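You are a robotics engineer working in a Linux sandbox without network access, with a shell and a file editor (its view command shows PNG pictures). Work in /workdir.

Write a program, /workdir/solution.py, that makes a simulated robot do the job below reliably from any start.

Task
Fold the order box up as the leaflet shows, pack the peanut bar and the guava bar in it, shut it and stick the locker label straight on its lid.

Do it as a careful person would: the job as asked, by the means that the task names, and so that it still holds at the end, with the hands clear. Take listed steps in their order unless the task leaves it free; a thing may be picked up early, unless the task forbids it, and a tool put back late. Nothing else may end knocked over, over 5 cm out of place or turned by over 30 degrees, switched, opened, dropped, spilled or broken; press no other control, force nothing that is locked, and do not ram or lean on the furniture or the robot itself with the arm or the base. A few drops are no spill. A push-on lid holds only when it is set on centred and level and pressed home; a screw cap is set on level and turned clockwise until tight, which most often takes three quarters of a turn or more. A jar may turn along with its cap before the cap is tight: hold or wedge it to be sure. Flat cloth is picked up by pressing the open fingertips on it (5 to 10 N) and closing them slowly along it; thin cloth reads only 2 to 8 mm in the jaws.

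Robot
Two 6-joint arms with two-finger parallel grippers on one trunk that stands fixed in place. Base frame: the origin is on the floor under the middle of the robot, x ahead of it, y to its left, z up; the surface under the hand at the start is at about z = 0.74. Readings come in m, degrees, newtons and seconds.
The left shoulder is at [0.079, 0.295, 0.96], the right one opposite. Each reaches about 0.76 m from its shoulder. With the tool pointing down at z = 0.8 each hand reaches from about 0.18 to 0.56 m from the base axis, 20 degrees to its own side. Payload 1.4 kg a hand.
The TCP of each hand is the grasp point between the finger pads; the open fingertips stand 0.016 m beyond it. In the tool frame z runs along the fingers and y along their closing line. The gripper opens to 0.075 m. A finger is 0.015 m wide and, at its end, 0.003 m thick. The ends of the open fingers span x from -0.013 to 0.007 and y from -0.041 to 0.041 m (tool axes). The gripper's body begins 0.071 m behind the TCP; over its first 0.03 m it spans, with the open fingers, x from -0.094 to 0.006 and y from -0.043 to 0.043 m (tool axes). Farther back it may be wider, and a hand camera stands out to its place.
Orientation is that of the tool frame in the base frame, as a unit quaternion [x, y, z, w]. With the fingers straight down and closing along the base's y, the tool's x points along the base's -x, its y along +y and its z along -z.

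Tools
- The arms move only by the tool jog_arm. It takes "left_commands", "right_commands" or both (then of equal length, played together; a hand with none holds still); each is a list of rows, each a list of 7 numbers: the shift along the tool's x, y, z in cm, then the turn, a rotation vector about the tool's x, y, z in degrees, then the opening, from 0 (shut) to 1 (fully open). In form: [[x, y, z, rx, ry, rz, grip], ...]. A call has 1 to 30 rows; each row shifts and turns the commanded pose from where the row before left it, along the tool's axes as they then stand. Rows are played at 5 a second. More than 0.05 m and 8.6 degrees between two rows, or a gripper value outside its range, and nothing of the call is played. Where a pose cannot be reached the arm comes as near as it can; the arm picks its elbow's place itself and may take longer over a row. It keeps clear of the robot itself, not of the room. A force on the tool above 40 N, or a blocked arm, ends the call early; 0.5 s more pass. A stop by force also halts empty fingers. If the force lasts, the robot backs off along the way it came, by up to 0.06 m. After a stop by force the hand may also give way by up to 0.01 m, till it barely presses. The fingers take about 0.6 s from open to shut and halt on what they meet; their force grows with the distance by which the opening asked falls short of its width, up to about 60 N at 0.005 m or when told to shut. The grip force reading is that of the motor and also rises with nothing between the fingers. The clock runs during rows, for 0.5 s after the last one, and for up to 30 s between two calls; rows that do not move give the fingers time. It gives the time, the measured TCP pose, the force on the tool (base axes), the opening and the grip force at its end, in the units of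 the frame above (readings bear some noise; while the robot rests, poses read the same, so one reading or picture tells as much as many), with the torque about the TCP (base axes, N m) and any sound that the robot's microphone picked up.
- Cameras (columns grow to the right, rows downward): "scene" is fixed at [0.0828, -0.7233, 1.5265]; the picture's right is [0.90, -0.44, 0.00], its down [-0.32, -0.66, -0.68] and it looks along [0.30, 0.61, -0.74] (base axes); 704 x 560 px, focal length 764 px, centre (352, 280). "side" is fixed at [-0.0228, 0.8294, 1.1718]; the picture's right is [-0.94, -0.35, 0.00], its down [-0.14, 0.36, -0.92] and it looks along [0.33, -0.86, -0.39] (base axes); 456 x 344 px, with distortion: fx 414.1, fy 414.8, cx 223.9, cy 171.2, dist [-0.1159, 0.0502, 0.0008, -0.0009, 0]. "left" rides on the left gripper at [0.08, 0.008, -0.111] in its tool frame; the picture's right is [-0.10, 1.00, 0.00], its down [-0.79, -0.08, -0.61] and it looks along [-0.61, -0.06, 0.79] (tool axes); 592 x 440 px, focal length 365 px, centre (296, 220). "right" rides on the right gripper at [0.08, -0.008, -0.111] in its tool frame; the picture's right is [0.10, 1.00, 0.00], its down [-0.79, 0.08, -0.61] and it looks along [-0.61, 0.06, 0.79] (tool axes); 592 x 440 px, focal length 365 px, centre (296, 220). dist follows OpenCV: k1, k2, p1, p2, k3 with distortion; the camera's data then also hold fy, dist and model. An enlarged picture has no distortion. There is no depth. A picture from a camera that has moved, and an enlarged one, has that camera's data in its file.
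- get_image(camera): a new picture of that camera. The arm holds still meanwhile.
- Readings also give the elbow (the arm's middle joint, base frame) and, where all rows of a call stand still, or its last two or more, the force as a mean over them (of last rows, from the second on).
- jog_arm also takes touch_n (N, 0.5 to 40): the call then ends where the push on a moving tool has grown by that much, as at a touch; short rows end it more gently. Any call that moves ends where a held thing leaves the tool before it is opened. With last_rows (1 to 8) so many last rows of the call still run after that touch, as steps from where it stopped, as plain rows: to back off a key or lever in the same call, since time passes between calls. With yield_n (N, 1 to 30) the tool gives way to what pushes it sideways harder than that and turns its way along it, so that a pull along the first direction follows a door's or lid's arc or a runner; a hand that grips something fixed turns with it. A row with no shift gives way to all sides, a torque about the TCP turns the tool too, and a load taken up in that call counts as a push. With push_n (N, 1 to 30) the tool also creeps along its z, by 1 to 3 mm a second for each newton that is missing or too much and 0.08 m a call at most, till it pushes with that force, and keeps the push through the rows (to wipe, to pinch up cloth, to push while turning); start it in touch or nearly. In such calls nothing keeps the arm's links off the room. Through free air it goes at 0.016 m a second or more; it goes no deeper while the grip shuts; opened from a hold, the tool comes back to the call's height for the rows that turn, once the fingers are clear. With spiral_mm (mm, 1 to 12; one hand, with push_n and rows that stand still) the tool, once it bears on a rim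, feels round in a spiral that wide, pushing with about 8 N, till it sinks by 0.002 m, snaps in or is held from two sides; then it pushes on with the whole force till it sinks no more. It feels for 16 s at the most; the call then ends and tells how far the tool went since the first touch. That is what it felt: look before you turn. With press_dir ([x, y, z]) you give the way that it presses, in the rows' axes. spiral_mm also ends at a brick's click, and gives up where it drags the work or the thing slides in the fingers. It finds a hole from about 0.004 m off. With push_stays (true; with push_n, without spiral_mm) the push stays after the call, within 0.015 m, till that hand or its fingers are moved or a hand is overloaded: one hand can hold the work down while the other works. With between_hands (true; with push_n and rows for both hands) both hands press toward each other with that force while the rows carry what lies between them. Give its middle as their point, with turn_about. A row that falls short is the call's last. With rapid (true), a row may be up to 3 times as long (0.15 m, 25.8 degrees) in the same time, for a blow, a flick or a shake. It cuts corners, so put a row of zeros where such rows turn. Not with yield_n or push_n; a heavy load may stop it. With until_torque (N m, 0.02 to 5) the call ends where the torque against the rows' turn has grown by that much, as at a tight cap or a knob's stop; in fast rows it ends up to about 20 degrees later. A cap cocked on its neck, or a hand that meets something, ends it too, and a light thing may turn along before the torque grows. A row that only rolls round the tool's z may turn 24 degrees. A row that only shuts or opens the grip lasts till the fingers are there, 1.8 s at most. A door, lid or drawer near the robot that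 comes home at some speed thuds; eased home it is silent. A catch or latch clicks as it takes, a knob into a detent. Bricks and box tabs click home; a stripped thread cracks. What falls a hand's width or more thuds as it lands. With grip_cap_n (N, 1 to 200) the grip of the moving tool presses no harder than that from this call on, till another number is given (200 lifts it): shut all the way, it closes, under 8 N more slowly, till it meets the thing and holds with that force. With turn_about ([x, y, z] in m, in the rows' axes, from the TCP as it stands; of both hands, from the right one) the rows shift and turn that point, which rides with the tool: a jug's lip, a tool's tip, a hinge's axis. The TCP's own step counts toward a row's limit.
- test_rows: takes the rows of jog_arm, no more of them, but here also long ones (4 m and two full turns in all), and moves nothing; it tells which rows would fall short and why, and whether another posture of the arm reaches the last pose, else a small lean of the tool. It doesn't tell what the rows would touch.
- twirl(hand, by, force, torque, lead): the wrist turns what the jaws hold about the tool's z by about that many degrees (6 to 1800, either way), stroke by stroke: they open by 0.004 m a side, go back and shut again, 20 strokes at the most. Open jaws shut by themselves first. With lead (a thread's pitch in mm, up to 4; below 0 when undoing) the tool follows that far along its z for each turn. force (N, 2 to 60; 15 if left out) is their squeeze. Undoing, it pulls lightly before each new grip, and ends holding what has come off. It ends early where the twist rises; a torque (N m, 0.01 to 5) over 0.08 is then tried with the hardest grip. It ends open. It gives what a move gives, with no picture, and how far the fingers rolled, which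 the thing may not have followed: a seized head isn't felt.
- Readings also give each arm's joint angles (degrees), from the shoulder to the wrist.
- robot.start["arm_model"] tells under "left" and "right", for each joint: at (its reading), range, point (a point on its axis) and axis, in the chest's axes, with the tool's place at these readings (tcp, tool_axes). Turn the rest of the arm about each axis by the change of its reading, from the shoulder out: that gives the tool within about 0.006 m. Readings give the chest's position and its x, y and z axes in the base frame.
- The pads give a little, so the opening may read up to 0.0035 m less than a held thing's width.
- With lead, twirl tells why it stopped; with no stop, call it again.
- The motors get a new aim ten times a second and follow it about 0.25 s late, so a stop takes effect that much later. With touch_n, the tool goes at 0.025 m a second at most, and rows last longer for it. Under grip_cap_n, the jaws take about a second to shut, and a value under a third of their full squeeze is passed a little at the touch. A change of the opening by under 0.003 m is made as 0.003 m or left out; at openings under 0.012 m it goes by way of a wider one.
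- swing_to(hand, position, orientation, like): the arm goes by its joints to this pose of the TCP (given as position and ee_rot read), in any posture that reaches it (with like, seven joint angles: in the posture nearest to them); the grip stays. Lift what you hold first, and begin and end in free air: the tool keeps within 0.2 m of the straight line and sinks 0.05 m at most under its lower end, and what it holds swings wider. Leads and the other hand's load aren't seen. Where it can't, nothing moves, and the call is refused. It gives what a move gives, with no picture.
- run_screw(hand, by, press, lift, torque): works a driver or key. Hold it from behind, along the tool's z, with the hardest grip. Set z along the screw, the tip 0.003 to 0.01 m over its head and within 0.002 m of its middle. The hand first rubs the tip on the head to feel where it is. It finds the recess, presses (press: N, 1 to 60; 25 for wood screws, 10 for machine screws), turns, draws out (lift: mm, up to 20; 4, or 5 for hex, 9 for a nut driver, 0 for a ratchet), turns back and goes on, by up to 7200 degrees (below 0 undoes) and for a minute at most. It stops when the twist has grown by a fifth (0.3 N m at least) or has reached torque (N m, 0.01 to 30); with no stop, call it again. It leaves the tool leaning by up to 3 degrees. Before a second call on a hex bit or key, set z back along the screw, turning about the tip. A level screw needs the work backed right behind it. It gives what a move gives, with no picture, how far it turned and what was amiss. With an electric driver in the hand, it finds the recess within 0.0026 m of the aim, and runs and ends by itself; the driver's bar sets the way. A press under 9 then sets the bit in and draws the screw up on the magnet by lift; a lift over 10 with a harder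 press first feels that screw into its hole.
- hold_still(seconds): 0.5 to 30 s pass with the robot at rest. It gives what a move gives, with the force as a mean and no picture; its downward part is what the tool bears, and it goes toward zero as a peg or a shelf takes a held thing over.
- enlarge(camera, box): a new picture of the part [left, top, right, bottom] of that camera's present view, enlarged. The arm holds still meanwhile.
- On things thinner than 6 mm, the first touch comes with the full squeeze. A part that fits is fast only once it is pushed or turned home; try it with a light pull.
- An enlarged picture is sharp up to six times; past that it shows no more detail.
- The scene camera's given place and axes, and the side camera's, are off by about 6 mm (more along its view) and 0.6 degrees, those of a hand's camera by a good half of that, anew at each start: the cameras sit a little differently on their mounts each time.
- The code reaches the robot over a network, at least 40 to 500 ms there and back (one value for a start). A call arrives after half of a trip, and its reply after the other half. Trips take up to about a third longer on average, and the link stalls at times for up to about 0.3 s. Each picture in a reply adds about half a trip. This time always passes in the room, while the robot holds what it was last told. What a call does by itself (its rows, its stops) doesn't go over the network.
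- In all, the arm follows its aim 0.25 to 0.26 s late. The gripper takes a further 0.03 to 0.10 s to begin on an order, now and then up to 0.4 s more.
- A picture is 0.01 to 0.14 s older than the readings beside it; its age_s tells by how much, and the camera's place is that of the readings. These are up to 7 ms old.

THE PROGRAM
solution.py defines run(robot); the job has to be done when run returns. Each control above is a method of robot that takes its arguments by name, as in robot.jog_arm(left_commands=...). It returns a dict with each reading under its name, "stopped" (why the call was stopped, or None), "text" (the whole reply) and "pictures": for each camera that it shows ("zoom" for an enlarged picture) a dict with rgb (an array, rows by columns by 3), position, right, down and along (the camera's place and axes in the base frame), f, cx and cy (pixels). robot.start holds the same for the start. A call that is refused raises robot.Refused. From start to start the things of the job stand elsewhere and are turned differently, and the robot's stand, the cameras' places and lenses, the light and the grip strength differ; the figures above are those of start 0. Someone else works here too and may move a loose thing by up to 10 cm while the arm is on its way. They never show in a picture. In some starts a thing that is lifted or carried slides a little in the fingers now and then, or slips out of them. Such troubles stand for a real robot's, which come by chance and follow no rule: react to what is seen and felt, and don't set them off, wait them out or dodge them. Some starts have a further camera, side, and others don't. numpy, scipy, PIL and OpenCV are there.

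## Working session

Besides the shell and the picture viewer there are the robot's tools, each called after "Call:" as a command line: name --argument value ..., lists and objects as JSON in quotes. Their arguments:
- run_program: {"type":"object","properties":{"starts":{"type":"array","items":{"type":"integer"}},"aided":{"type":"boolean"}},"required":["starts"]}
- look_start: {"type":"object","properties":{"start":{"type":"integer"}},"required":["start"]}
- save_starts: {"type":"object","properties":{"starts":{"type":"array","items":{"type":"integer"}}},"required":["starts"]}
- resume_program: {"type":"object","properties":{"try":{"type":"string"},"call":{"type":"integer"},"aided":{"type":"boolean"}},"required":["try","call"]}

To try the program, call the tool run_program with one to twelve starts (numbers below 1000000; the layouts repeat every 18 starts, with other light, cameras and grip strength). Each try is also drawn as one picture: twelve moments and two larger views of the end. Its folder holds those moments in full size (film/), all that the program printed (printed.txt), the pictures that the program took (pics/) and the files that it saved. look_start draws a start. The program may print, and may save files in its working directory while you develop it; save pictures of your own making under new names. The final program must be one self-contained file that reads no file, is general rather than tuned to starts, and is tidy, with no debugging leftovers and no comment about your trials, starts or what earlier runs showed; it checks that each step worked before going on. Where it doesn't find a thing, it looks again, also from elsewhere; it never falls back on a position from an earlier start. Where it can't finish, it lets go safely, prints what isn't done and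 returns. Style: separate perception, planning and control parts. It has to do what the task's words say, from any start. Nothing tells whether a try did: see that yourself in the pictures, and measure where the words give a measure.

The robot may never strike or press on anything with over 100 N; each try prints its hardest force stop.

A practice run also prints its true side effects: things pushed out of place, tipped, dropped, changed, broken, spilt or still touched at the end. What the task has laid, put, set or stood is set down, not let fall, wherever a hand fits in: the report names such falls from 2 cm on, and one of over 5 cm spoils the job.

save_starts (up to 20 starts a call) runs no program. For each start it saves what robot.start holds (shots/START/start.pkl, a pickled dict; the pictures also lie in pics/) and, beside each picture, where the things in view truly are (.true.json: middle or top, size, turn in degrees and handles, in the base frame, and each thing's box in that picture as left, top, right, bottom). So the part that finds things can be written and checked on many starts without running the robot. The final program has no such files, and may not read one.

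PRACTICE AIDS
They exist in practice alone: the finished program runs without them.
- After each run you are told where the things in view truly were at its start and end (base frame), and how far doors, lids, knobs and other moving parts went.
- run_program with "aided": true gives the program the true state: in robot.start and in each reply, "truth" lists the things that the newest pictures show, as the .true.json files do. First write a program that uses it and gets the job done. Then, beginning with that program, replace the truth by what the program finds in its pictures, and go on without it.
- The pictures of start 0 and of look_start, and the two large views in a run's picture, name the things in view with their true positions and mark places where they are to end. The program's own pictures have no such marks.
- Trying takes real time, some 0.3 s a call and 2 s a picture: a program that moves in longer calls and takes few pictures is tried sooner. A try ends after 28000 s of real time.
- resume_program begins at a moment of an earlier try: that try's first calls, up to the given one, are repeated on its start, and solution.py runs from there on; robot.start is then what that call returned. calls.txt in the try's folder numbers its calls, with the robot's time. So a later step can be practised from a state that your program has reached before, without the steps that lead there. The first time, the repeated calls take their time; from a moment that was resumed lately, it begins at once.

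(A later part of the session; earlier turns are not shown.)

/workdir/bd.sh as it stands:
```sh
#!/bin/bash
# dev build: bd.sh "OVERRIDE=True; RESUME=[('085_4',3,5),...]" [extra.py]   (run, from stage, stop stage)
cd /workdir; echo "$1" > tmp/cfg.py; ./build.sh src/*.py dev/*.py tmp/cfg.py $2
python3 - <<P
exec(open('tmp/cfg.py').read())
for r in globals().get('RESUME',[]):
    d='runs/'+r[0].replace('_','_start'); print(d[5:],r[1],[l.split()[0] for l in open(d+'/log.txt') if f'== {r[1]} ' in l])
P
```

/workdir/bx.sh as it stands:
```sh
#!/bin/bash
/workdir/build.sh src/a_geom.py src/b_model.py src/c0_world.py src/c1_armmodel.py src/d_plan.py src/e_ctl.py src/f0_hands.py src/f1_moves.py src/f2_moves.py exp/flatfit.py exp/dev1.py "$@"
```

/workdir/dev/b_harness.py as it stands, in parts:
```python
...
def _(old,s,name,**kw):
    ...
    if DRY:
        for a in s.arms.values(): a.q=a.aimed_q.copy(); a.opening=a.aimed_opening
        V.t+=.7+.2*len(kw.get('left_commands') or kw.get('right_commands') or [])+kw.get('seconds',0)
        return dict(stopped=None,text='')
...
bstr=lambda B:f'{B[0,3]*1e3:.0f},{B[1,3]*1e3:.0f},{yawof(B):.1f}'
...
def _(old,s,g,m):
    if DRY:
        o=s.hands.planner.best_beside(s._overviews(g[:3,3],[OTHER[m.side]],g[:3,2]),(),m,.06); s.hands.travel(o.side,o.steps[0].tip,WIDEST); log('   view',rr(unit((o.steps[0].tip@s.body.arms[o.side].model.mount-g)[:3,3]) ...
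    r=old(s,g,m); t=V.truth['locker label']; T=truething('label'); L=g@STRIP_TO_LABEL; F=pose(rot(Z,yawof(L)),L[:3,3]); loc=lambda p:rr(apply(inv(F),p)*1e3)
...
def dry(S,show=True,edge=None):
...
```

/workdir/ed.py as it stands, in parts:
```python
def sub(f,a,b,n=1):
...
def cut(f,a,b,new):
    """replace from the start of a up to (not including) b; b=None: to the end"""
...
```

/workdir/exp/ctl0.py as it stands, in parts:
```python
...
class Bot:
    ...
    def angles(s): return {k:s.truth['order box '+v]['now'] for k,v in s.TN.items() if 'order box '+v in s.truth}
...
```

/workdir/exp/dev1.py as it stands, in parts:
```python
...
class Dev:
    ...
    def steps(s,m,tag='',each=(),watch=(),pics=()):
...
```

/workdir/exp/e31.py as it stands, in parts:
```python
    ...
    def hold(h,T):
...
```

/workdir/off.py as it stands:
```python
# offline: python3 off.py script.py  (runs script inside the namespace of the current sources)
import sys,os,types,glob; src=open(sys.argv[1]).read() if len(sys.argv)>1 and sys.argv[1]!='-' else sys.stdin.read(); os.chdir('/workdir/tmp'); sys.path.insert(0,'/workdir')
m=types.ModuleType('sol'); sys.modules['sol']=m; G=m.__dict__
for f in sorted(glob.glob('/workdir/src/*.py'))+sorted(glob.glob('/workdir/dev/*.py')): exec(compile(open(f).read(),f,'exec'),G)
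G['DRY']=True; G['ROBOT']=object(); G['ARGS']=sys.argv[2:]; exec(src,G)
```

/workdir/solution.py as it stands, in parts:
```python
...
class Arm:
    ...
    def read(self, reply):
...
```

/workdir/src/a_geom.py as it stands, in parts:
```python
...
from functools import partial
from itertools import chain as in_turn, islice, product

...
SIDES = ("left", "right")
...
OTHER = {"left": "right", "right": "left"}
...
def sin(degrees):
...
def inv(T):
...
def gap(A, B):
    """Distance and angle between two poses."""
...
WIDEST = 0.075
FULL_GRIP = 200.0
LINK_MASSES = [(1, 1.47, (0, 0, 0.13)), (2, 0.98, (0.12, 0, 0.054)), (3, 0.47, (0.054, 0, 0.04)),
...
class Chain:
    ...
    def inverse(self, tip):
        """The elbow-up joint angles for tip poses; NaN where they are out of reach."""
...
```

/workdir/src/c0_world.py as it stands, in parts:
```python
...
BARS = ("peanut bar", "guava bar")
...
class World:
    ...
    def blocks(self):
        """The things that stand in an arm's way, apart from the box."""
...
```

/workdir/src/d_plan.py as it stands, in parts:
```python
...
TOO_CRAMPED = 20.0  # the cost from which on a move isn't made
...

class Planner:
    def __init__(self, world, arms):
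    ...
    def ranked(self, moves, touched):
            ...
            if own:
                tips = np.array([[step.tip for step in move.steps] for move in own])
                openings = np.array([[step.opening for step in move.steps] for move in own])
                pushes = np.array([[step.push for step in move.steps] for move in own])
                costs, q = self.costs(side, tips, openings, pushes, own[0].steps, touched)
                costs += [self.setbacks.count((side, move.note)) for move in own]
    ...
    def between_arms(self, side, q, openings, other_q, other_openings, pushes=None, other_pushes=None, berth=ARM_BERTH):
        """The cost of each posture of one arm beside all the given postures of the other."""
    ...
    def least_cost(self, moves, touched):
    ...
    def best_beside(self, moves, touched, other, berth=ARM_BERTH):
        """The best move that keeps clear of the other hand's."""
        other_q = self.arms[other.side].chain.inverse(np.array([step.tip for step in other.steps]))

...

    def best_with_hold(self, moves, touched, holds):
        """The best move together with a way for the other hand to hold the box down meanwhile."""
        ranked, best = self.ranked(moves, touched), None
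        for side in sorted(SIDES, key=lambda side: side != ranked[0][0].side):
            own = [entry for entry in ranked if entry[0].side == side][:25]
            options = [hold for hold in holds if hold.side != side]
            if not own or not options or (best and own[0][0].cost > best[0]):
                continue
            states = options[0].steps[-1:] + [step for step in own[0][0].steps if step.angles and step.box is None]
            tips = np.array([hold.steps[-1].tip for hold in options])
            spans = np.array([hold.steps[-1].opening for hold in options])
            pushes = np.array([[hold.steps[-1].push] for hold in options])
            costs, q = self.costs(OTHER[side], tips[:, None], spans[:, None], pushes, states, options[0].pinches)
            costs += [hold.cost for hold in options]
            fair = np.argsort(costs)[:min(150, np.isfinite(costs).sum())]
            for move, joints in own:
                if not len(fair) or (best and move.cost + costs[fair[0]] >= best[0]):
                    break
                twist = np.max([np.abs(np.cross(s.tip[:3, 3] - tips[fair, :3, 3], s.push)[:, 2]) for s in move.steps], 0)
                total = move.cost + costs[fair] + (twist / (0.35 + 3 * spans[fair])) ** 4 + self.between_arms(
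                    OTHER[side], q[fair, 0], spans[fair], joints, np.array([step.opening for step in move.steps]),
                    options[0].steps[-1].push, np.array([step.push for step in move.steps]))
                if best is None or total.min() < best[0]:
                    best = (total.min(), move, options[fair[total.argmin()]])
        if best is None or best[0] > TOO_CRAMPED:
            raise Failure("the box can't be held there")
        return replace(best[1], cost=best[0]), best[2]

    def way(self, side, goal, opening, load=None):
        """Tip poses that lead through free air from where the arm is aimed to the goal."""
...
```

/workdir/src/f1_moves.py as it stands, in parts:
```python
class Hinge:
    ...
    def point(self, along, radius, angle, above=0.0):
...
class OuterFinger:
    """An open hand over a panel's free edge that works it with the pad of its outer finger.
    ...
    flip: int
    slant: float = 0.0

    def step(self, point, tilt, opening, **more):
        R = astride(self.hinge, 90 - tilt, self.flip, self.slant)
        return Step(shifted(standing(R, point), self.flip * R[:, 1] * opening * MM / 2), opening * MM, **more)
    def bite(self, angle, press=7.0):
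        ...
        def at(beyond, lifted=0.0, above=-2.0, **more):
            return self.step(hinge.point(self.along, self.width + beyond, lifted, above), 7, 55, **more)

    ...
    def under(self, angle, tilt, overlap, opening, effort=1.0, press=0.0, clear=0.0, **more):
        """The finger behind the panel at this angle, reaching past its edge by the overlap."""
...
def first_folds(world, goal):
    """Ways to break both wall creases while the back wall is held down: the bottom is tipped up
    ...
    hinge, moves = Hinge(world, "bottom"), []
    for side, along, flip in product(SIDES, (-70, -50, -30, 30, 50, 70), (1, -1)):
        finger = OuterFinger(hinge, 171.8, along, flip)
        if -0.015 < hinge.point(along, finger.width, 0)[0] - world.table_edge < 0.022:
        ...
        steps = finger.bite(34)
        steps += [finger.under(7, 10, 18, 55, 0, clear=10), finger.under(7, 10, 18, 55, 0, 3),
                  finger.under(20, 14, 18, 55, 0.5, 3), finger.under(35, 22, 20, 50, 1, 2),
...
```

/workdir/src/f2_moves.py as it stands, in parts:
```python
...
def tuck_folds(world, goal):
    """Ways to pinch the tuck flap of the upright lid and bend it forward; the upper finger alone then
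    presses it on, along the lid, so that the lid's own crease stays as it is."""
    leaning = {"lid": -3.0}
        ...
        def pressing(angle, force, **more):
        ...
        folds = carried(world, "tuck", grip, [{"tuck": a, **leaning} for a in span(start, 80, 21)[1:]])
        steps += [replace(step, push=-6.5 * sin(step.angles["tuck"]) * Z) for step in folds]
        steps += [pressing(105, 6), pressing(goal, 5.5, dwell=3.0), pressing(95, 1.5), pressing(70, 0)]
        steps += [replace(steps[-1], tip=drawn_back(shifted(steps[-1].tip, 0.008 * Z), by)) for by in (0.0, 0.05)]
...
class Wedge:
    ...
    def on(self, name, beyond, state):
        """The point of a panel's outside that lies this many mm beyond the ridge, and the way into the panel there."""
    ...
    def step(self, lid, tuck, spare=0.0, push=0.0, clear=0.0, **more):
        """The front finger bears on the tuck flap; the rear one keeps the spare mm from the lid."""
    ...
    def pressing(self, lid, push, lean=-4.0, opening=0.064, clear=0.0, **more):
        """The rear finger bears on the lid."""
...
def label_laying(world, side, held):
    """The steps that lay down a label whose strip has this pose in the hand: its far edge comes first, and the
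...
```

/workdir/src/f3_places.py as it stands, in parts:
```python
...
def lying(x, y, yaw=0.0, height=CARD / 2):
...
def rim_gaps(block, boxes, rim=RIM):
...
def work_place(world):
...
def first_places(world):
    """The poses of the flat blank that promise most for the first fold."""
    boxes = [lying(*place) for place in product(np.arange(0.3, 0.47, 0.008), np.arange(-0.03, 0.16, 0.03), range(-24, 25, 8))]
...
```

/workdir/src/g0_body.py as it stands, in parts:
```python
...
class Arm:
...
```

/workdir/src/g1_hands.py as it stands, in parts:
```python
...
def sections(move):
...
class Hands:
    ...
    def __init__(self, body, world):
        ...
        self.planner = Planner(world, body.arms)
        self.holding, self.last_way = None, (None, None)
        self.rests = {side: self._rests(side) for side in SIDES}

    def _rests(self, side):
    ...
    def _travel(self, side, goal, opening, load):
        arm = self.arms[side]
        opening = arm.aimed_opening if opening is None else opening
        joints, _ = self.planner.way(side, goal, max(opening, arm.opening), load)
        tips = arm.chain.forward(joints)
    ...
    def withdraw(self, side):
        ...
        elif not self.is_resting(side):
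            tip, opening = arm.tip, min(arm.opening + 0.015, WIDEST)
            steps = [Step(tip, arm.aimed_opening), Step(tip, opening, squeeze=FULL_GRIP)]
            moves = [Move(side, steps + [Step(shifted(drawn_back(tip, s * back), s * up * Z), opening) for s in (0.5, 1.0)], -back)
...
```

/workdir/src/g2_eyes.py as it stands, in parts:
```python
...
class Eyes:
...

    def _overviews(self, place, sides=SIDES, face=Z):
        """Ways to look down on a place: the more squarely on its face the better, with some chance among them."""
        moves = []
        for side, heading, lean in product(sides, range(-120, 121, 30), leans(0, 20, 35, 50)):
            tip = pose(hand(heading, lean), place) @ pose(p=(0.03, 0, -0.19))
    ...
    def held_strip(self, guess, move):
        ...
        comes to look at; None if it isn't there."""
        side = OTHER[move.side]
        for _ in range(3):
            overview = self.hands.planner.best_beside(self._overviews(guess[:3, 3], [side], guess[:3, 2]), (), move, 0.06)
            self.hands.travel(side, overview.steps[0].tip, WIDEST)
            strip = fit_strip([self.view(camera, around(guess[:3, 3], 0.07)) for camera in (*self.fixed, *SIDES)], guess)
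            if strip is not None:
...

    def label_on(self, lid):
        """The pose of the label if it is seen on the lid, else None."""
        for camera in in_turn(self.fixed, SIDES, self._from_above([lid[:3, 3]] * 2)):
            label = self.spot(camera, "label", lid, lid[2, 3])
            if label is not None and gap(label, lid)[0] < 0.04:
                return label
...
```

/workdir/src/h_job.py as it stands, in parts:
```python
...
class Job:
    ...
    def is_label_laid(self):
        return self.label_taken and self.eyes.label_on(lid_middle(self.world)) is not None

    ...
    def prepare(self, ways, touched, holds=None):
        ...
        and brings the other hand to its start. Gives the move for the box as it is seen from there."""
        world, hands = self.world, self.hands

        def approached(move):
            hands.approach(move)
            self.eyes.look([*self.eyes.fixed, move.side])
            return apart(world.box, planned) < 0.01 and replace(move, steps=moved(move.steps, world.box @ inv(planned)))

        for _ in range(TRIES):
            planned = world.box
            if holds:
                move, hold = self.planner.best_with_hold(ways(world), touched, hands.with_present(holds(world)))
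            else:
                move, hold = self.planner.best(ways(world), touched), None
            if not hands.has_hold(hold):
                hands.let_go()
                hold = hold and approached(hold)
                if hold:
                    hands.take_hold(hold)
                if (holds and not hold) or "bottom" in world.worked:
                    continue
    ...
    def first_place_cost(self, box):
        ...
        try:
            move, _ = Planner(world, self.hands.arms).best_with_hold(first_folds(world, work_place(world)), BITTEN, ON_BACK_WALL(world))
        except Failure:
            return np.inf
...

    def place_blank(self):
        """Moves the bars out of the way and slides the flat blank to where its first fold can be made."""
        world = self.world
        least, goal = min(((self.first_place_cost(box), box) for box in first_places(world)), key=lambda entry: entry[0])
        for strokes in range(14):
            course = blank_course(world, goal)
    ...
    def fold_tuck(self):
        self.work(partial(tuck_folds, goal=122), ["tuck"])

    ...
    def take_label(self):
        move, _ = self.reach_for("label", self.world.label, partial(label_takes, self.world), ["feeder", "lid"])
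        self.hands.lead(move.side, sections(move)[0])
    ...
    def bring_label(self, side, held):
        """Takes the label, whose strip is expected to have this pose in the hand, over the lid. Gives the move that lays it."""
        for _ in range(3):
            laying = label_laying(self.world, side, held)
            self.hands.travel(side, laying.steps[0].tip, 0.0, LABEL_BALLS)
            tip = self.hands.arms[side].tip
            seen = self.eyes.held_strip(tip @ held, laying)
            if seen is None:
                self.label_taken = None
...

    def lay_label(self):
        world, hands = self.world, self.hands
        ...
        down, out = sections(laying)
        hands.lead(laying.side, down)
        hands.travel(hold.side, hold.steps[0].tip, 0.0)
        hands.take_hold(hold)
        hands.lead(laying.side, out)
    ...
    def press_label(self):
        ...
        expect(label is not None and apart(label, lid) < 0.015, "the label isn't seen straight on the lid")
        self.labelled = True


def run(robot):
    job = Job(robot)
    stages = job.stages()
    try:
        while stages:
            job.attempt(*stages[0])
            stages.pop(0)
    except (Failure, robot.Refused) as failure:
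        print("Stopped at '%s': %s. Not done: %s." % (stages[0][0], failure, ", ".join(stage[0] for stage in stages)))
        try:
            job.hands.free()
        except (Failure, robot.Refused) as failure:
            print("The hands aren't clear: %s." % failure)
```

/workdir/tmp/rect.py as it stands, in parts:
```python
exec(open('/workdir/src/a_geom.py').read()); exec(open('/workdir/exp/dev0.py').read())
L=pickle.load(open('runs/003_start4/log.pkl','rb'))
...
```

```bash
cd /workdir && python3 - <<'E'
from ed import *
sub('src/a_geom.py','FULL_GRIP = 200.0','FULL_GRIP, GENTLE_GRIP = 200.0, 4.0')
sub('src/a_geom.py','islice, product','islice, product, takewhile')
# tuck
sub('src/f2_moves.py','''        steps += [replace(step, push=-6.5 * sin(step.angles["tuck"]) * Z) for step in folds]
        steps += [pressing(105, 6), pressing(goal, 5.5, dwell=3.0), pressing(95, 1.5), pressing(70, 0)]''','''        steps += [replace(step, push=-7 * Z) for step in [grip] + folds]
        steps += [pressing(105, 6, tracked=True), pressing(goal, 5.5, dwell=3.0, tracked=True), pressing(95, 1.5), pressing(70, 0)]''')
sub('src/f2_moves.py','''    """Ways to pinch the tuck flap of the upright lid and bend it forward; the upper finger alone then
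    presses it on, along the lid, so that the lid's own crease stays as it is."""''','''    """Ways to pinch the tuck flap of the upright lid and bend it forward; the upper finger alone then presses
    it on. All the while the hand pushes down along the lid, so that the box and the lid's own crease stay as they are."""''')
sub('src/h_job.py','self.work(partial(tuck_folds, goal=122), ["tuck"])','self.work(partial(tuck_folds, goal=120), ["tuck"], ON_RIM if self.world.angles["lid"] > 8 else None)')
# label
sub('src/g1_hands.py','''        self.holding, self.last_way = None, (None, None)
''','''        self.holding, self.last_way = None, (None, None)
        self.carrying = None  # the hand whose fingers have to stay shut
''')
sub('src/g1_hands.py','opening = arm.aimed_opening if opening is None else opening\n','opening = arm.aimed_opening if opening is None else opening * (side != self.carrying)\n')
sub('src/g1_hands.py','tip, opening = arm.tip, min(arm.opening + 0.015, WIDEST)\n','tip, opening = arm.tip, min(arm.opening + 0.015, WIDEST) * (side != self.carrying)\n')
sub('src/g2_eyes.py','''    def _overviews(self, place, sides=SIDES, face=Z):
        """Ways to look down on a place: the more squarely on its face the better, with some chance among them."""
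        moves = []
''','''    def _overviews(self, place, face=Z):
        """Ways for a free hand to look down on a place: the more squarely on its face the better, with some chance among them."""
        moves, sides = [], [side for side in SIDES if side != self.hands.carrying]
''')
sub('src/g2_eyes.py','''        side = OTHER[move.side]
        for _ in range(3):
            overview = self.hands.planner.best_beside(self._overviews(guess[:3, 3], [side], guess[:3, 2]), (), move, 0.06)
            self.hands.travel(side, overview.steps[0].tip, WIDEST)
''','''        for _ in range(3):
            with suppress(Failure):
                overview = self.hands.planner.best_beside(self._overviews(guess[:3, 3], guess[:3, 2]), (), move, 0.06)
                if overview.cost < 6:
                    self.hands.travel(overview.side, overview.steps[0].tip, WIDEST)
''')
sub('src/g2_eyes.py','''    def label_on(self, lid):
        """The pose of the label if it is seen on the lid, else None."""
        for camera in in_turn(self.fixed, SIDES, self._from_above([lid[:3, 3]] * 2)):
            label = self.spot(camera, "label", lid, lid[2, 3])
            if label is not None and gap(label, lid)[0] < 0.04:''','''    def label_on(self, place):
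        """The pose of the label if it is seen to lie about there, else None."""
        for camera in in_turn(self.fixed, SIDES, self._from_above([place[:3, 3]] * 2)):
            label = self.spot(camera, "label", place, place[2, 3])
            if label is not None and gap(label, place)[0] < 0.04:''')
sub('src/h_job.py','return self.label_taken and self.eyes.label_on(','return self.label_taken and not self.hands.carrying and self.eyes.label_on(')
cut('src/h_job.py','''        for _ in range(3):
            laying = label_laying(self.world, side, held)''','''    def lay_label(self):''','''        world, hands = self.world, self.hands
        hands.carrying = side
        for _ in range(3):
            laying = label_laying(world, side, held)
            hands.make_way(laying)
            hands.travel(side, laying.steps[0].tip, 0.0, LABEL_BALLS)
            tip = hands.arms[side].tip
            seen = self.eyes.held_strip(tip @ held, laying)
            if seen is None and self.eyes.label_on(world.label) is not None:
                self.label_taken = hands.carrying = None
            expect(seen is not None, "the label isn't seen in the fingers")
            held, turn = inv(tip) @ seen, gap(seen, tip @ held)[1]
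            if turn < 7:
                break
        self.eyes.look()
        hands.make_way(laying)
        return label_laying(world, side, held)

''')
sub('src/h_job.py','''        hands.lead(laying.side, down)
''','''        hands.lead(laying.side, down)
        hands.carrying = None
''')
sub('src/h_job.py','''        move, _ = self.reach_for("label"''','''        move, self.world.label = self.reach_for("label"''')
sub('src/h_job.py','''        self.labelled = True

''','''        self.labelled = True

    def give_up(self):
        """Sets down what is carried and takes the hands off the work."""
        if self.hands.carrying:
            with suppress(Failure):
                self.hands.travel(self.hands.carrying, sections(label_laying(self.world, *self.label_taken))[0][-1].tip)
        self.hands.carrying = None
        self.hands.free()

''')
sub('src/h_job.py','            job.hands.free()\n','            job.give_up()\n')
sub('dev/b_harness.py',"s._overviews(g[:3,3],[OTHER[m.side]],g[:3,2])","s._overviews(g[:3,3],g[:3,2])")
sub('dev/b_harness.py',"a.opening=a.aimed_opening\n","a.opening=a.aimed_opening; a.grip=3.\n")
E
cat ed.py | head -20; sed -n '/def bring_label/,/def press_label/p' src/h_job.py | grep -n "def \|lay_label"; cat dryall.sh
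```

```text
def sub(f,a,b,n=1):
    f='/workdir/'+f; s=open(f).read(); assert s.count(a)>=1,(f,a); assert n==0 or s.count(a)==n,(f,a,s.count(a)); open(f,'w').write(s.replace(a,b))
def cut(f,a,b,new):
    """replace from the start of a up to (not including) b; b=None: to the end"""
    f='/workdir/'+f; s=open(f).read(); assert s.count(a)==1,(f,a,s.count(a)); i=s.index(a); j=len(s) if b is None else s.index(b,i+1); open(f,'w').write(s[:i]+new+s[j:])
1:    def bring_label(self, side, held):
21:    def lay_label(self):
39:    def press_label(self):
cd /workdir; export MALLOC_MMAP_THRESHOLD_=1000000000 MALLOC_TRIM_THRESHOLD_=1000000000 OMP_NUM_THREADS=1 OPENBLAS_NUM_THREADS=1; (python3 off.py tmp/dryall.py ${1:-0 1 2 3 4 5 6 7 8} > tmp/d1.txt &  python3 off.py tmp/dryall.py ${2:-9 10 11 12 13 14 15 16 17} > tmp/d2.txt; wait); cat tmp/d1.txt tmp/d2.txt
```

```bash
cd /workdir && timeout 570 ./dryall.sh 2>&1 | cut -c1-420
```

```text
S0 shifts 2 boxto 3 slides 0 t=1086 calls 395
S1 shifts 2 boxto 4 slides 1 t=1091 calls 402
   # first_folds L (-30, 1) c8.1 ARM:10@25 OWN:13@13 | hold R (100, -75, 1.5) c0.4 
   # back_wall_folds L (30, 0) c6.5  | hold R (10, -200, 1.5, 0) c0.2 feeder:10@0
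S2 shifts 2 boxto 4 slides 4 t=1134 calls 419
   # back_wall_folds L (30, 0) c5.9  | hold R (10, -200, 1.5, 0) c0.2 
S3 shifts 0 boxto 6 slides 0 t=1050 calls 388
   # back_wall_folds L (30, 0) c6.3  | hold R (10, -200, 1.5, 0) c0.2 feeder:10@0
S4 shifts 1 boxto 1 slides 1 t=1034 calls 372
S5 shifts 1 boxto 2 slides 0 t=1038 calls 374
   # side_rolls L (-1, 24, -10, 45) c5.1 ARM:20@12 OWN:13@19 | hold R (25, -93.0, 1.5, 90) c0.5 
S6 shifts 1 boxto 2 slides 0 t=1045 calls 375
   # back_wall_folds L (30, 0) c6.3  | hold R (10, -200, 1.5, 0) c0.2 feeder:10@0
S7 shifts 2 boxto 2 slides 1 t=1081 calls 389
S8 shifts 1 boxto 0 slides 55 t=471 calls 210
    FAIL the flat box doesn't slide into place ['break_creases', 'place_blank']
  EXC the flat box doesn't slide into place
S9 shifts 1 boxto 2 slides 1 t=1044 calls 378
S10 shifts 2 boxto 5 slides 1 t=1129 calls 411
S11 shifts 0 boxto 5 slides 1 t=1070 calls 386
S12 shifts 0 boxto 4 slides 1 t=1051 calls 381
S13 shifts 2 boxto 2 slides 2 t=1076 calls 393
S14 shifts 0 boxto 2 slides 1 t=1028 calls 367
S15 shifts 2 boxto 2 slides 0 t=1090 calls 394
S16 shifts 2 boxto 2 slides 2 t=1089 calls 393
S17 shifts 2 boxto 6 slides 1 t=1146 calls 420
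   # bar_shifts L ((25, -12), 0.37999999999999995, 0.5150000000000002) c5.3 gb:4@8 margin6
```

```bash
cd /workdir && cat > tmp/fp.py <<'E'
STOP=1
for S in map(int,ARGS):
    dry(S,False); J=JOB; w=J.world
    boxes=[lying(*place) for place in product(np.arange(0.3,0.47,0.008),np.arange(-0.03,0.16,0.03),range(-24,25,8))]; c=first_place_costs(w,boxes); o=np.argsort(c)[:70]
    t=time.time(); r=[(J.first_place_cost(boxes[i]),k,c[i],bstr(boxes[i]),min(rim_gaps(b,[boxes[i]])[0] for n,b in w.blocks().items() if n not in BARS)) for k,i in enumerate(o)]
    print('S',S,'edge %.3f'%w.table_edge,'leaflet',bstr(w.leaflet),'%.0fs'%(time.time()-t),'finite',sum(np.isfinite(x[0]) for x in r))
    for x in sorted(r)[:5]: print('   %.1f #%d heur %.1f %s gap %.3f'%x)
E
(python3 off.py tmp/fp.py 8 1 > tmp/a.txt & python3 off.py tmp/fp.py 16 9 > tmp/b.txt; wait); cat tmp/a.txt tmp/b.txt
```

```text
S 8 edge 0.146 leaflet 594,50,10.0 66s finite 7
   6.3 #20 heur 4.2 332,-30,-24.0 gap 0.010
   6.3 #23 heur 4.2 332,0,-24.0 gap 0.006
   7.8 #47 heur 6.2 340,-30,-24.0 gap 0.003
   8.0 #42 heur 5.9 332,30,-24.0 gap 0.001
   9.0 #69 heur 7.5 340,0,-24.0 gap -0.001
S 1 edge 0.146 leaflet 610,219,-14.0 70s finite 9
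   12.1 #26 heur 9.9 332,30,-24.0 gap -0.002
   12.5 #20 heur 8.5 332,150,24.0 gap -0.002
   14.8 #10 heur 6.6 316,150,16.0 gap -0.001
   15.0 #39 heur 12.6 332,120,24.0 gap -0.009
   16.7 #60 heur 15.0 340,30,-24.0 gap -0.009
S 16 edge 0.146 leaflet 599,37,12.0 72s finite 9
   5.3 #12 heur 3.2 332,0,-24.0 gap 0.010
   5.9 #20 heur 3.8 332,-30,-24.0 gap 0.015
   6.1 #31 heur 4.5 340,-30,-24.0 gap 0.008
   6.6 #30 heur 4.5 332,30,-24.0 gap 0.004
   6.9 #46 heur 5.4 340,0,-24.0 gap 0.003
S 9 edge 0.170 leaflet 625,-76,-9.0 132s finite 57
   2.4 #38 heur 1.2 348,60,-16.0 gap 0.013
   2.9 #34 heur 1.2 340,30,-16.0 gap 0.016
   3.0 #33 heur 1.2 348,30,16.0 gap 0.013
   3.0 #29 heur 1.1 348,60,16.0 gap 0.018
   3.1 #62 heur 1.8 348,30,-16.0 gap 0.009
```

```bash
cd /workdir && python3 - <<'E'
from ed import *
sub('src/f1_moves.py','''            return self.step(hinge.point(self.along, self.width + beyond, lifted, above), 7, 55, **more)''','''            point = hinge.point(self.along, self.width + beyond, lifted, above)
            return self.step(point, 7 - self.upright * (beyond > 0), 55, **more)''')
sub('src/f1_moves.py','''    slant: float = 0.0

    def step(self, point''','''    slant: float = 0.0
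    upright: float = 0.0  # how much less it tilts on its way down, where there is little room

    def step(self, point''')
sub('src/f1_moves.py','''    for side, along, flip in product(SIDES, (-70, -50, -30, 30, 50, 70), (1, -1)):
        finger = OuterFinger(hinge, 171.8, along, flip)''','''    for side, along, flip, upright in product(SIDES, (-70, -50, -30, 30, 50, 70), (1, -1), (0, 8)):
        finger = OuterFinger(hinge, 171.8, along, flip, upright=upright)''')
sub('src/f1_moves.py','finger.under(7, 10, 18, 55, 0, clear=10)','finger.under(7, 10 - 1.3 * upright, 18, 55, 0, clear=10)')
sub('src/f3_places.py','''    """The poses of the flat blank that promise most for the first fold."""''','''    """The poses of the flat blank that promise most for the first fold, the best first."""''')
sub('src/f3_places.py','[:14]]','[:60]]')
cut('src/h_job.py','''        try:
            move, _ = Planner(world, self.hands.arms).best_with_hold(first''','''    def place_blank''','''        planner, ways = Planner(world, self.hands.arms), first_folds(world, work_place(world))
        planner.setbacks = self.planner.setbacks
        with suppress(Failure):
            if planner.least_cost(ways, BITTEN) < TOO_CRAMPED:
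                return planner.best_with_hold(ways, BITTEN, ON_BACK_WALL(world))[0].cost + first_place_costs(world, [box])[0]
        return np.inf

''')
sub('src/h_job.py','''        least, goal = min(((self.first_place_cost(box), box) for box in first_places(world)), key=lambda entry: entry[0])
''','''        places = ((self.first_place_cost(box), box) for box in first_places(world))
        places = list(islice((entry for entry in places if entry[0] < np.inf), 12))
        expect(places, "there is no room for the first fold")
        least, goal = min(places, key=lambda entry: entry[0])
''')
E
sed -n '/def first_folds/,/def front_wall_folds/p' src/f1_moves.py | tail -22; sed -i 's/\[:70\]/[:40]/' tmp/fp.py; (python3 off.py tmp/fp.py 8 1 > tmp/a.txt & python3 off.py tmp/fp.py 16 9 > tmp/b.txt; wait); cat tmp/a.txt tmp/b.txt
```

```text
    tip = standing(R, hinge.point(along, radius * min(1.0, 0.3 + angle / 100), angle))
    tip = against(world.frames(**{hinge.name: angle})[hinge.name], hinge.name, tip, away, face)[0]
    return Step(shifted(tip, clear * MM * away), 0.0, -face * effort * hinge.resistance(angle, radius), {hinge.name: angle}, **more)


SETTING = 9.0  # seconds in which a crease that is held bent loses what it will of its spring
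KEPT = 0.6  # the share of its angle that it keeps after that


def there_and_back(start, goal, stride=20, end=None):
    """The angles through which a crease is bent and let back, the share of its strength with
    which it resists at each, and whether that is the goal."""
    out, home = span(start, goal, stride), span(goal, end or KEPT * goal - 8, 1.5 * stride)[1:]
    efforts = np.r_[np.minimum(1, (out - start) / max(12, 0.6 * start)), (home - home[-1]) / (goal - home[-1]) * 0.7]
    return list(zip(np.r_[out, home], efforts, np.r_[out, home] == goal))


UPRIGHT = 88.5  # the side walls roll in only if the front and back walls are within a few degrees of this
EARS_LANDED = 135.0  # a wall's angle from which on its flat ears bear on the side panels


def front_wall_folds(world, goal):
S 8 edge 0.146 leaflet 594,50,10.0 87s finite 16
   4.6 #3 heur 2.9 324,0,-24.0 gap 0.013
   5.0 #9 heur 3.3 324,30,-24.0 gap 0.008
   5.6 #16 heur 3.9 324,-30,-24.0 gap 0.018
   5.7 #20 heur 4.2 332,-30,-24.0 gap 0.010
   5.8 #23 heur 4.2 332,0,-24.0 gap 0.006
S 1 edge 0.146 leaflet 610,219,-14.0 80s finite 16
   8.5 #6 heur 5.1 324,150,24.0 gap 0.005
   8.7 #3 heur 4.3 316,120,24.0 gap 0.005
   8.8 #1 heur 3.5 316,150,24.0 gap 0.012
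   9.7 #17 heur 7.6 324,120,24.0 gap -0.002
   10.4 #22 heur 8.6 324,30,-24.0 gap 0.000
S 16 edge 0.146 leaflet 599,37,12.0 96s finite 19
   4.4 #3 heur 2.7 324,30,-24.0 gap 0.011
   4.5 #6 heur 2.8 324,0,-24.0 gap 0.017
   4.7 #12 heur 3.2 332,0,-24.0 gap 0.010
   5.3 #20 heur 3.8 332,-30,-24.0 gap 0.015
   5.6 #21 heur 3.9 324,-30,-24.0 gap 0.021
S 9 edge 0.170 leaflet 625,-76,-9.0 154s finite 40
   2.3 #38 heur 1.2 348,60,-16.0 gap 0.013
   2.3 #36 heur 1.2 340,60,-16.0 gap 0.020
   2.5 #34 heur 1.2 340,30,-16.0 gap 0.016
   3.0 #33 heur 1.2 348,30,16.0 gap 0.013
   3.0 #35 heur 1.2 340,30,16.0 gap 0.021
```

```bash
cd /workdir && sed -n '/^def first_folds/,/^def [a-eg-z]/p' src/f1_moves.py | tail -16; python3 off.py <<'E' 2>&1 | grep -v "^$" | cut -c1-130 | head -24
import cProfile,pstats
STOP=1; dry(9,False); J=JOB
pr=cProfile.Profile(); pr.runcall(J.first_place_cost,lying(.348,.06,-16)); pstats.Stats(pr).sort_stats('cumtime').print_stats(18)
E
```

```text
        moves.append(Move(side, steps, (along / 80) ** 2, (along, flip)))
    return moves


def finger_hull(opening=0.0):
    """Points along the edges of the two fingers, from the tip pose."""
    depth = np.arange(0, 66, 4.0)
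    thick = np.interp(depth, [0, 25, 65], [3, 7, 24]) + opening / MM / 2
    return MM * np.vstack([np.column_stack([x + 0 * depth, s * thick, -depth])
                           for x in (6, -6 - 0.73 * depth) for s in (1, -1)])


FINGER_END = finger_hull()[finger_hull()[:, 2] == 0]


def against(frame, name, tip, away, face=-1):
         813728 function calls in 3.026 seconds
   Ordered by: cumulative time
   List reduced from 251 to 18 due to restriction <18>
   ncalls  tottime  percall  cumtime  percall filename:lineno(function)
        1    0.002    0.002    3.033    3.033 /workdir/src/h_job.py:148(first_place_cost)
        1    0.000    0.000    2.519    2.519 /workdir/dev/b_harness.py:15(<lambda>)
        1    0.000    0.000    2.519    2.519 /workdir/dev/b_harness.py:164(_)
        1    0.005    0.005    2.519    2.519 /workdir/src/d_plan.py:212(best_with_hold)
       11    0.015    0.001    2.051    0.186 /workdir/src/d_plan.py:174(between_arms)
       33    1.821    0.055    1.989    0.060 /workdir/src/d_plan.py:42(ball_gaps)
        6    0.006    0.001    0.544    0.091 /workdir/src/d_plan.py:136(costs)
      176    0.011    0.000    0.495    0.003 /workdir/src/d_plan.py:114(gaps)
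     2065    0.223    0.000    0.365    0.000 /workdir/src/c0_world.py:27(gaps)
        1    0.002    0.002    0.336    0.336 /workdir/src/f1_moves.py:122(first_folds)
      801    0.022    0.000    0.265    0.000 /workdir/src/b_model.py:82(panel_frames)
    13617    0.027    0.000    0.240    0.000 /workdir/src/a_geom.py:88(turn_about)
        2    0.001    0.000    0.197    0.098 /workdir/src/d_plan.py:158(ranked)
     8995    0.190    0.000    0.190    0.000 {method 'reduce' of 'numpy.ufunc' objects}
     5335    0.002    0.000    0.183    0.000 {method 'min' of 'numpy.ndarray' objects}
    15894    0.101    0.000    0.179    0.000 /workdir/src/a_geom.py:48(rot)
      481    0.000    0.000    0.160    0.000 /workdir/src/c0_world.py:68(frames)
```

```bash
cd /workdir && python3 - <<'E'
from ed import *
sub('src/f1_moves.py','(along / 80) ** 2, (along, flip)))','(along / 80) ** 2 + upright / 20, (along, flip, upright)))')
cut('src/d_plan.py','''    def best_with_hold(''','''    def way(self''','''    def best_with_hold(self, moves, touched, holds):
        """The best move together with a way for the other hand to hold the box down meanwhile."""
        ranked, least, best = self.ranked(moves, touched), TOO_CRAMPED, None
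        for side in sorted(SIDES, key=lambda side: side != ranked[0][0].side):
            own = [entry for entry in ranked if entry[0].side == side and entry[0].cost < least][:25]
            options = [hold for hold in holds if hold.side != side]
            if not own or not options:
                continue
            states = options[0].steps[-1:] + [step for step in own[0][0].steps if step.angles and step.box is None]
            tips, spans, pushes = columns([hold.steps[-1] for hold in options])
            costs, q = self.costs(OTHER[side], tips[:, None], spans[:, None], pushes[:, None], states, options[0].pinches)
            costs += [hold.cost for hold in options]
            for move, joints in own:
                twist = np.max([np.abs(np.cross(step.tip[:3, 3] - tips[:, :3, 3], step.push)[:, 2]) for step in move.steps], 0)
                totals, (_, openings, forces) = move.cost + costs + (twist / (0.35 + 3 * spans)) ** 4, columns(move.steps)
                for batch in np.array_split(np.argsort(totals)[:150], 15):
                    batch = batch[totals[batch] < least]
                    if not len(batch):
                        break
                    total = totals[batch] + self.between_arms(OTHER[side], q[batch, 0], spans[batch], joints, openings, pushes[0], forces)
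                    if total.min() < least:
                        least, best = total.min(), (replace(move, cost=total.min()), options[batch[total.argmin()]])
        if best is None:
            raise Failure("the box can't be held there")
        return best

''')
sub('src/d_plan.py','''class Planner:''','''def columns(steps):
    """The tip poses, openings and pushes of these steps."""
    return [np.array([getattr(step, part) for step in steps]) for part in ("tip", "opening", "push")]


class Planner:''')
cut('src/d_plan.py','''                tips = np.array([[step.tip for step in move.steps] for move in own])''','''                costs, q = self.costs(side, tips, openings, pushes, own[0]''','''                tips, openings, pushes = map(np.array, zip(*(columns(move.steps) for move in own)))
''')
cut('src/d_plan.py','''        other_q = self.arms[other.side].chain.inverse(''','''    def best_with_hold''','''        tips, spans, forces = columns(other.steps)
        other_q, best = self.arms[other.side].chain.inverse(tips), None
        for move, q in self.ranked(moves, touched)[:150]:
            if best and move.cost >= best.cost:
                break
            _, openings, pushes = columns(move.steps)
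            cost = move.cost + self.between_arms(move.side, q, openings, other_q, spans, pushes, forces, berth).max()
            if best is None or cost < best.cost:
                best = replace(move, cost=cost)
        return best

''')
sub('src/a_geom.py',', takewhile','')
E
time timeout 570 ./dryall.sh 2>&1 | cut -c1-220
```

```text
S0 shifts 2 boxto 3 slides 0 t=1086 calls 395
S1 shifts 2 boxto 4 slides 2 t=1105 calls 406
   # back_wall_folds L (30, 0) c6.5  | hold R (10, -200, 1.5, 0) c0.2 feeder:10@0
S2 shifts 2 boxto 4 slides 4 t=1134 calls 419
   # back_wall_folds L (30, 0) c5.9  | hold R (10, -200, 1.5, 0) c0.2 
S3 shifts 0 boxto 6 slides 0 t=1050 calls 388
   # back_wall_folds L (30, 0) c6.3  | hold R (10, -200, 1.5, 0) c0.2 feeder:10@0
S4 shifts 1 boxto 1 slides 1 t=1034 calls 372
S5 shifts 1 boxto 2 slides 0 t=1038 calls 374
   # side_rolls L (-1, 24, -10, 45) c5.1 ARM:20@12 OWN:13@19 | hold R (25, -93.0, 1.5, 90) c0.5 
S6 shifts 1 boxto 2 slides 0 t=1045 calls 375
   # back_wall_folds L (30, 0) c6.3  | hold R (10, -200, 1.5, 0) c0.2 feeder:10@0
S7 shifts 2 boxto 2 slides 1 t=1081 calls 389
S8 shifts 1 boxto 1 slides 1 t=1038 calls 371
   # back_wall_folds R (90, 0) c5.3 leaflet:9@2 | hold L (10, 200, 1.5, 0) c0.2 
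S9 shifts 1 boxto 2 slides 1 t=1044 calls 378
S10 shifts 2 boxto 5 slides 0 t=1116 calls 407
   # first_folds L (-30, 1, 8) c4.8 ARM:14@25 | hold R (100, -75, 1.5) c0.4 
S11 shifts 0 boxto 5 slides 1 t=1070 calls 386
S12 shifts 0 boxto 4 slides 1 t=1051 calls 381
S13 shifts 2 boxto 2 slides 2 t=1076 calls 393
S14 shifts 0 boxto 2 slides 1 t=1028 calls 367
S15 shifts 2 boxto 2 slides 0 t=1090 calls 394
S16 shifts 2 boxto 2 slides 2 t=1090 calls 393
S17 shifts 2 boxto 6 slides 1 t=1146 calls 420
   # bar_shifts L ((25, -12), 0.37999999999999995, 0.5150000000000002) c5.3 gb:4@8 margin6
real	5m35.623s
user	10m29.240s
sys	0m0.195s
```

```bash
cd /workdir && ./tr.sh "NOSIDE=lambda k:k%2==0; SABOTAGE=lambda k:k%3==0" && python3 -c "import ast;ast.parse(open('solution.py').read())"
```

```text
(no output)
```

Call:
run_program --starts '[94,103,105,106,109,110,113,116,117,118,120,125]' --aided true

```text
start 94: the program ran to its end; ended at 1610 s after 830 calls; force stops 0; side effects: none; picture: runs/107_start94/film.png
truly, at the start (base frame, m): order box middle [0.365, 0.065, 0.741], turned -96.0 degrees; peanut bar middle [0.58, 0.353, 0.748], turned 123.0 degrees; order box inside top [0.369, 0.064, 0.743], turned -96.0 degrees; guava bar middle [0.319, 0.309, 0.748], turned 105.0 degrees; locker label middle [0.524, -0.265, 0.815], turned -123.0 degrees; order box right front ear middle [0.269, -0.04, 0.741], turned to -0.0 degrees (shut 90.0, open 0.0); order box right outer wall middle [0.352, -0.057, 0.741], turned to -0.0 degrees (shut 90.0, open 0.0); order box right wall top middle [0.348, -0.089, 0.741], turned to 0.0 degrees (shut 90.0, open 0.0); order box front wall middle [0.281, 0.074, 0.741], turned to 0.0 degrees (shut 90.0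, open 0.0); order box right inner wall middle [0.345, -0.121, 0.741], turned to 0.0 degrees (shut 90.0, open 0.0); order box left front ear middle [0.294, 0.188, 0.741], turned to -0.0 degrees (shut 90.0, open 0.0); order box right back ear middle [0.437, -0.059, 0.741], turned to 0.0 degrees (shut 90.0, open 0.0); order box left outer wall middle [0.379, 0.186, 0.741], turned to -0.0 degrees (shut 90.0, open 0.0); order box left wall top middle [0.382, 0.219, 0.741], turned to 0.0 degrees (shut 90.0, open 0.0); order box back wall middle [0.45, 0.055, 0.741], turned to -0.0 degrees (shut 90.0, open 0.0); order box left inner wall middle [0.386, 0.25, 0.741], turned to 0.0 degrees (shut 90.0, open 0.0)
truly, at the end (base frame, m): order box middle [0.381, 0.021, 0.741], turned -89.0 degrees; peanut bar middle [0.385, -0.011, 0.751], turned 91.0 degrees; order box inside top [0.385, 0.021, 0.743], turned -89.0 degrees; guava bar middle [0.386, 0.055, 0.751], turned 91.0 degrees; locker label middle [0.38, 0.021, 0.799], turned -90.0 degrees; order box right wall top middle [0.383, -0.069, 0.8], turned to 90.1 degrees (shut 90.0, open 0.0); order box right front ear middle [0.351, -0.07, 0.77], turned to 89.5 degrees (shut 90.0, open 0.0); order box right outer wall middle [0.383, -0.072, 0.771], turned to 89.5 degrees (shut 90.0, open 0.0); order box left wall top middle [0.379, 0.111, 0.8], turned to 87.8 degrees (shut 90.0, open 0.0); order box right inner wall middle [0.383, -0.065, 0.771], turned to 89.2 degrees (shut 90.0, open 0.0); order box right lid wing middle [0.383, -0.059, 0.776], turned to 95.3 degrees (shut 90.0, open 0.0); order box right back ear middle [0.414, -0.068, 0.769], turned to 89.5 degrees (shut 90.0, open 0.0); order box left front ear middle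 [0.347, 0.11, 0.77], turned to 89.5 degrees (shut 90.0, open 0.0); order box left outer wall middle [0.378, 0.115, 0.771], turned to 89.5 degrees (shut 90.0, open 0.0); order box left inner wall middle [0.379, 0.107, 0.771], turned to 91.5 degrees (shut 90.0, open 0.0); order box left lid wing middle [0.379, 0.101, 0.776], turned to 96.3 degrees (shut 90.0, open 0.0)
truly, parts that move: order box right front ear turns from 90 (shut) to 0 (open) degrees: -0 at the start, -29.7 to 152.6 on the way, 89.5 at the end; order box right outer wall turns from 90 (shut) to 0 (open) degrees: -0 at the start, -0.2 to 90.4 on the way, 89.5 at the end; order box right wall top turns from 90 (shut) to 0 (open) degrees: 0 at the start, -0.3 to 93.8 on the way, 90.1 at the end; order box front wall turns from 90 (shut) to 0 (open) degrees: 0 at the start, 0 to 147.3 on the way, 89.2 at the end; order box right inner wall turns from 90 (shut) to 0 (open) degrees: 0 at the start, 0 to 99.5 on the way, 89.2 at the end; order box left front ear turns from 90 (shut) to 0 (open) degrees: -0 at the start, -29.7 to 158.2 on the way, 89.5 at the end; order box right back ear turns from 90 (shut) to 0 (open) degrees: 0 at the start, -27.8 to 153.9 on the way, 89.5 at the end; order box left outer wall turns from 90 (shut) to 0 (open) degrees: -0 at the start, -0 to 90.9 on the way, 89.5 at the end

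start 103: the program ran to its end; ended at 1496 s after 908 calls; force stops 0; side effects: none; picture: runs/107_start103/film.png
truly, at the start (base frame, m): order box middle [0.394, -0.121, 0.741], turned -113.0 degrees; peanut bar middle [0.315, 0.206, 0.748], turned -56.0 degrees; order box inside top [0.398, -0.123, 0.743], turned -113.0 degrees; guava bar middle [0.545, 0.093, 0.748], turned -110.0 degrees; locker label middle [0.522, -0.417, 0.815], turned -103.0 degrees; order box right outer wall middle [0.346, -0.234, 0.741], turned to -0.0 degrees (shut 90.0, open 0.0); order box right wall top middle [0.334, -0.264, 0.741], turned to 0.0 degrees (shut 90.0, open 0.0); order box right front ear middle [0.272, -0.194, 0.741], turned to -0.0 degrees (shut 90.0, open 0.0); order box right inner wall middle [0.321, -0.293, 0.741], turned to 0.0 degrees (shut 90.0, open 0.0); order box left front ear middle [0.361, 0.017, 0.741], turned to -0.0 degrees (shut 90.0, open 0.0); order box right back ear middle [0.427, -0.26, 0.741], turned to 0.0 degrees (shut 90.0, open 0.0); order box front wall middle [0.316, -0.088, 0.741], turned to 0.0 degrees (shut 90.0, open 0.0); order box back wall middle [0.473, -0.155, 0.741], turned to -0.0 degrees (shut 90.0, open 0.0); order box left outer wall middle [0.442, -0.009, 0.741], turned to -0.0 degrees (shut 90.0, open 0.0); order box left wall top middle [0.454, 0.021, 0.741], turned to 0.0 degrees (shut 90.0, open 0.0); order box right lid wing middle [0.511, -0.283, 0.741], turned to 0.0 degrees (shut 90.0, open 0.0)
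truly, at the end (base frame, m): order box middle [0.387, 0.032, 0.741], turned -89.0 degrees; peanut bar middle [0.388, 0.001, 0.751], turned -89.0 degrees; order box inside top [0.391, 0.032, 0.743], turned -89.0 degrees; guava bar middle [0.388, 0.066, 0.751], turned -88.0 degrees; locker label middle [0.384, 0.032, 0.799], turned -89.0 degrees; order box right wall top middle [0.39, -0.059, 0.8], turned to 89.9 degrees (shut 90.0, open 0.0); order box right outer wall middle [0.39, -0.062, 0.771], turned to 89.5 degrees (shut 90.0, open 0.0); order box left wall top middle [0.385, 0.122, 0.8], turned to 87.0 degrees (shut 90.0, open 0.0); order box right front ear middle [0.358, -0.059, 0.77], turned to 89.5 degrees (shut 90.0, open 0.0); order box right inner wall middle [0.389, -0.055, 0.771], turned to 89.4 degrees (shut 90.0, open 0.0); order box right lid wing middle [0.39, -0.049, 0.776], turned to 93.8 degrees (shut 90.0, open 0.0); order box right back ear middle [0.421, -0.058, 0.769], turned to 89.5 degrees (shut 90.0, open 0.0); order box left front ear middle [0.353, 0.121, 0.77], turned to 89.5 degrees (shut 90.0, open 0.0); order box left outer wall middle [0.385, 0.125, 0.771], turned to 89.5 degrees (shut 90.0, open 0.0); order box left inner wall middle [0.385, 0.118, 0.771], turned to 92.3 degrees (shut 90.0, open 0.0); order box left lid wing middle [0.386, 0.112, 0.776], turned to 95.1 degrees (shut 90.0, open 0.0)
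truly, parts that move: order box right outer wall turns from 90 (shut) to 0 (open) degrees: -0 at the start, -0 to 90.4 on the way, 89.5 at the end; order box right wall top turns from 90 (shut) to 0 (open) degrees: 0 at the start, -0.1 to 93.2 on the way, 89.9 at the end; order box right front ear turns from 90 (shut) to 0 (open) degrees: -0 at the start, -28 to 151.2 on the way, 89.5 at the end; order box right inner wall turns from 90 (shut) to 0 (open) degrees: 0 at the start, 0 to 107.6 on the way, 89.4 at the end; order box left front ear turns from 90 (shut) to 0 (open) degrees: -0 at the start, -28 to 156.2 on the way, 89.5 at the end; order box right back ear turns from 90 (shut) to 0 (open) degrees: 0 at the start, -27.8 to 154 on the way, 89.5 at the end; order box front wall turns from 90 (shut) to 0 (open) degrees: 0 at the start, 0 to 147.1 on the way, 89.2 at the end; order box back wall turns from 90 (shut) to 0 (open) degrees: -0 at the start, -0 to 147.9 on the way, 91.2 at the end

start 105: the program ran to its end; ended at 1390 s after 925 calls; force stops 0; side effects: none; picture: runs/107_start105/film.png
truly, at the start (base frame, m): order box middle [0.449, 0.084, 0.741], turned -97.0 degrees; peanut bar middle [0.443, 0.366, 0.748], turned -177.0 degrees; order box inside top [0.453, 0.084, 0.743], turned -97.0 degrees; guava bar middle [0.641, 0.304, 0.748], turned 1.0 degrees; locker label middle [0.603, -0.264, 0.815], turned -92.0 degrees; order box left front ear middle [0.38, 0.209, 0.741], turned to -0.0 degrees (shut 90.0, open 0.0); order box right front ear middle [0.351, -0.019, 0.741], turned to -0.0 degrees (shut 90.0, open 0.0); order box left wall top middle [0.469, 0.238, 0.741], turned to 0.0 degrees (shut 90.0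, open 0.0); order box left inner wall middle [0.473, 0.269, 0.741], turned to 0.0 degrees (shut 90.0, open 0.0); order box left outer wall middle [0.465, 0.206, 0.741], turned to -0.0 degrees (shut 90.0, open 0.0); order box front wall middle [0.365, 0.095, 0.741], turned to 0.0 degrees (shut 90.0, open 0.0); order box right inner wall middle [0.426, -0.101, 0.741], turned to 0.0 degrees (shut 90.0, open 0.0); order box right wall top middle [0.43, -0.069, 0.741], turned to 0.0 degrees (shut 90.0, open 0.0); order box right outer wall middle [0.434, -0.037, 0.741], turned to -0.0 degrees (shut 90.0, open 0.0); order box left back ear middle [0.547, 0.188, 0.741], turned to 0.0 degrees (shut 90.0, open 0.0); order box right back ear middle [0.518, -0.04, 0.741], turned to 0.0 degrees (shut 90.0, open 0.0)
truly, at the end (base frame, m): order box middle [0.403, 0.015, 0.741], turned -88.0 degrees; peanut bar middle [0.401, -0.017, 0.751], turned -88.0 degrees; order box inside top [0.407, 0.015, 0.743], turned -88.0 degrees; guava bar middle [0.402, 0.047, 0.751], turned 91.0 degrees; locker label middle [0.402, 0.014, 0.799], turned -90.0 degrees; order box left wall top middle [0.4, 0.105, 0.8], turned to 87.8 degrees (shut 90.0, open 0.0); order box right wall top middle [0.407, -0.076, 0.799], turned to 91.0 degrees (shut 90.0, open 0.0); order box left front ear middle [0.368, 0.103, 0.77], turned to 89.5 degrees (shut 90.0, open 0.0); order box left outer wall middle [0.4, 0.108, 0.771], turned to 89.5 degrees (shut 90.0, open 0.0); order box left inner wall middle [0.4, 0.101, 0.771], turned to 91.5 degrees (shut 90.0, open 0.0); order box left lid wing middle [0.401, 0.094, 0.776], turned to 95.8 degrees (shut 90.0, open 0.0); order box right outer wall middle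 [0.407, -0.079, 0.771], turned to 89.5 degrees (shut 90.0, open 0.0); order box right front ear middle [0.375, -0.077, 0.77], turned to 89.5 degrees (shut 90.0, open 0.0); order box left back ear middle [0.431, 0.106, 0.769], turned to 89.5 degrees (shut 90.0, open 0.0); order box right inner wall middle [0.407, -0.072, 0.771], turned to 88.3 degrees (shut 90.0, open 0.0); order box right lid wing middle [0.407, -0.065, 0.776], turned to 96.0 degrees (shut 90.0, open 0.0)
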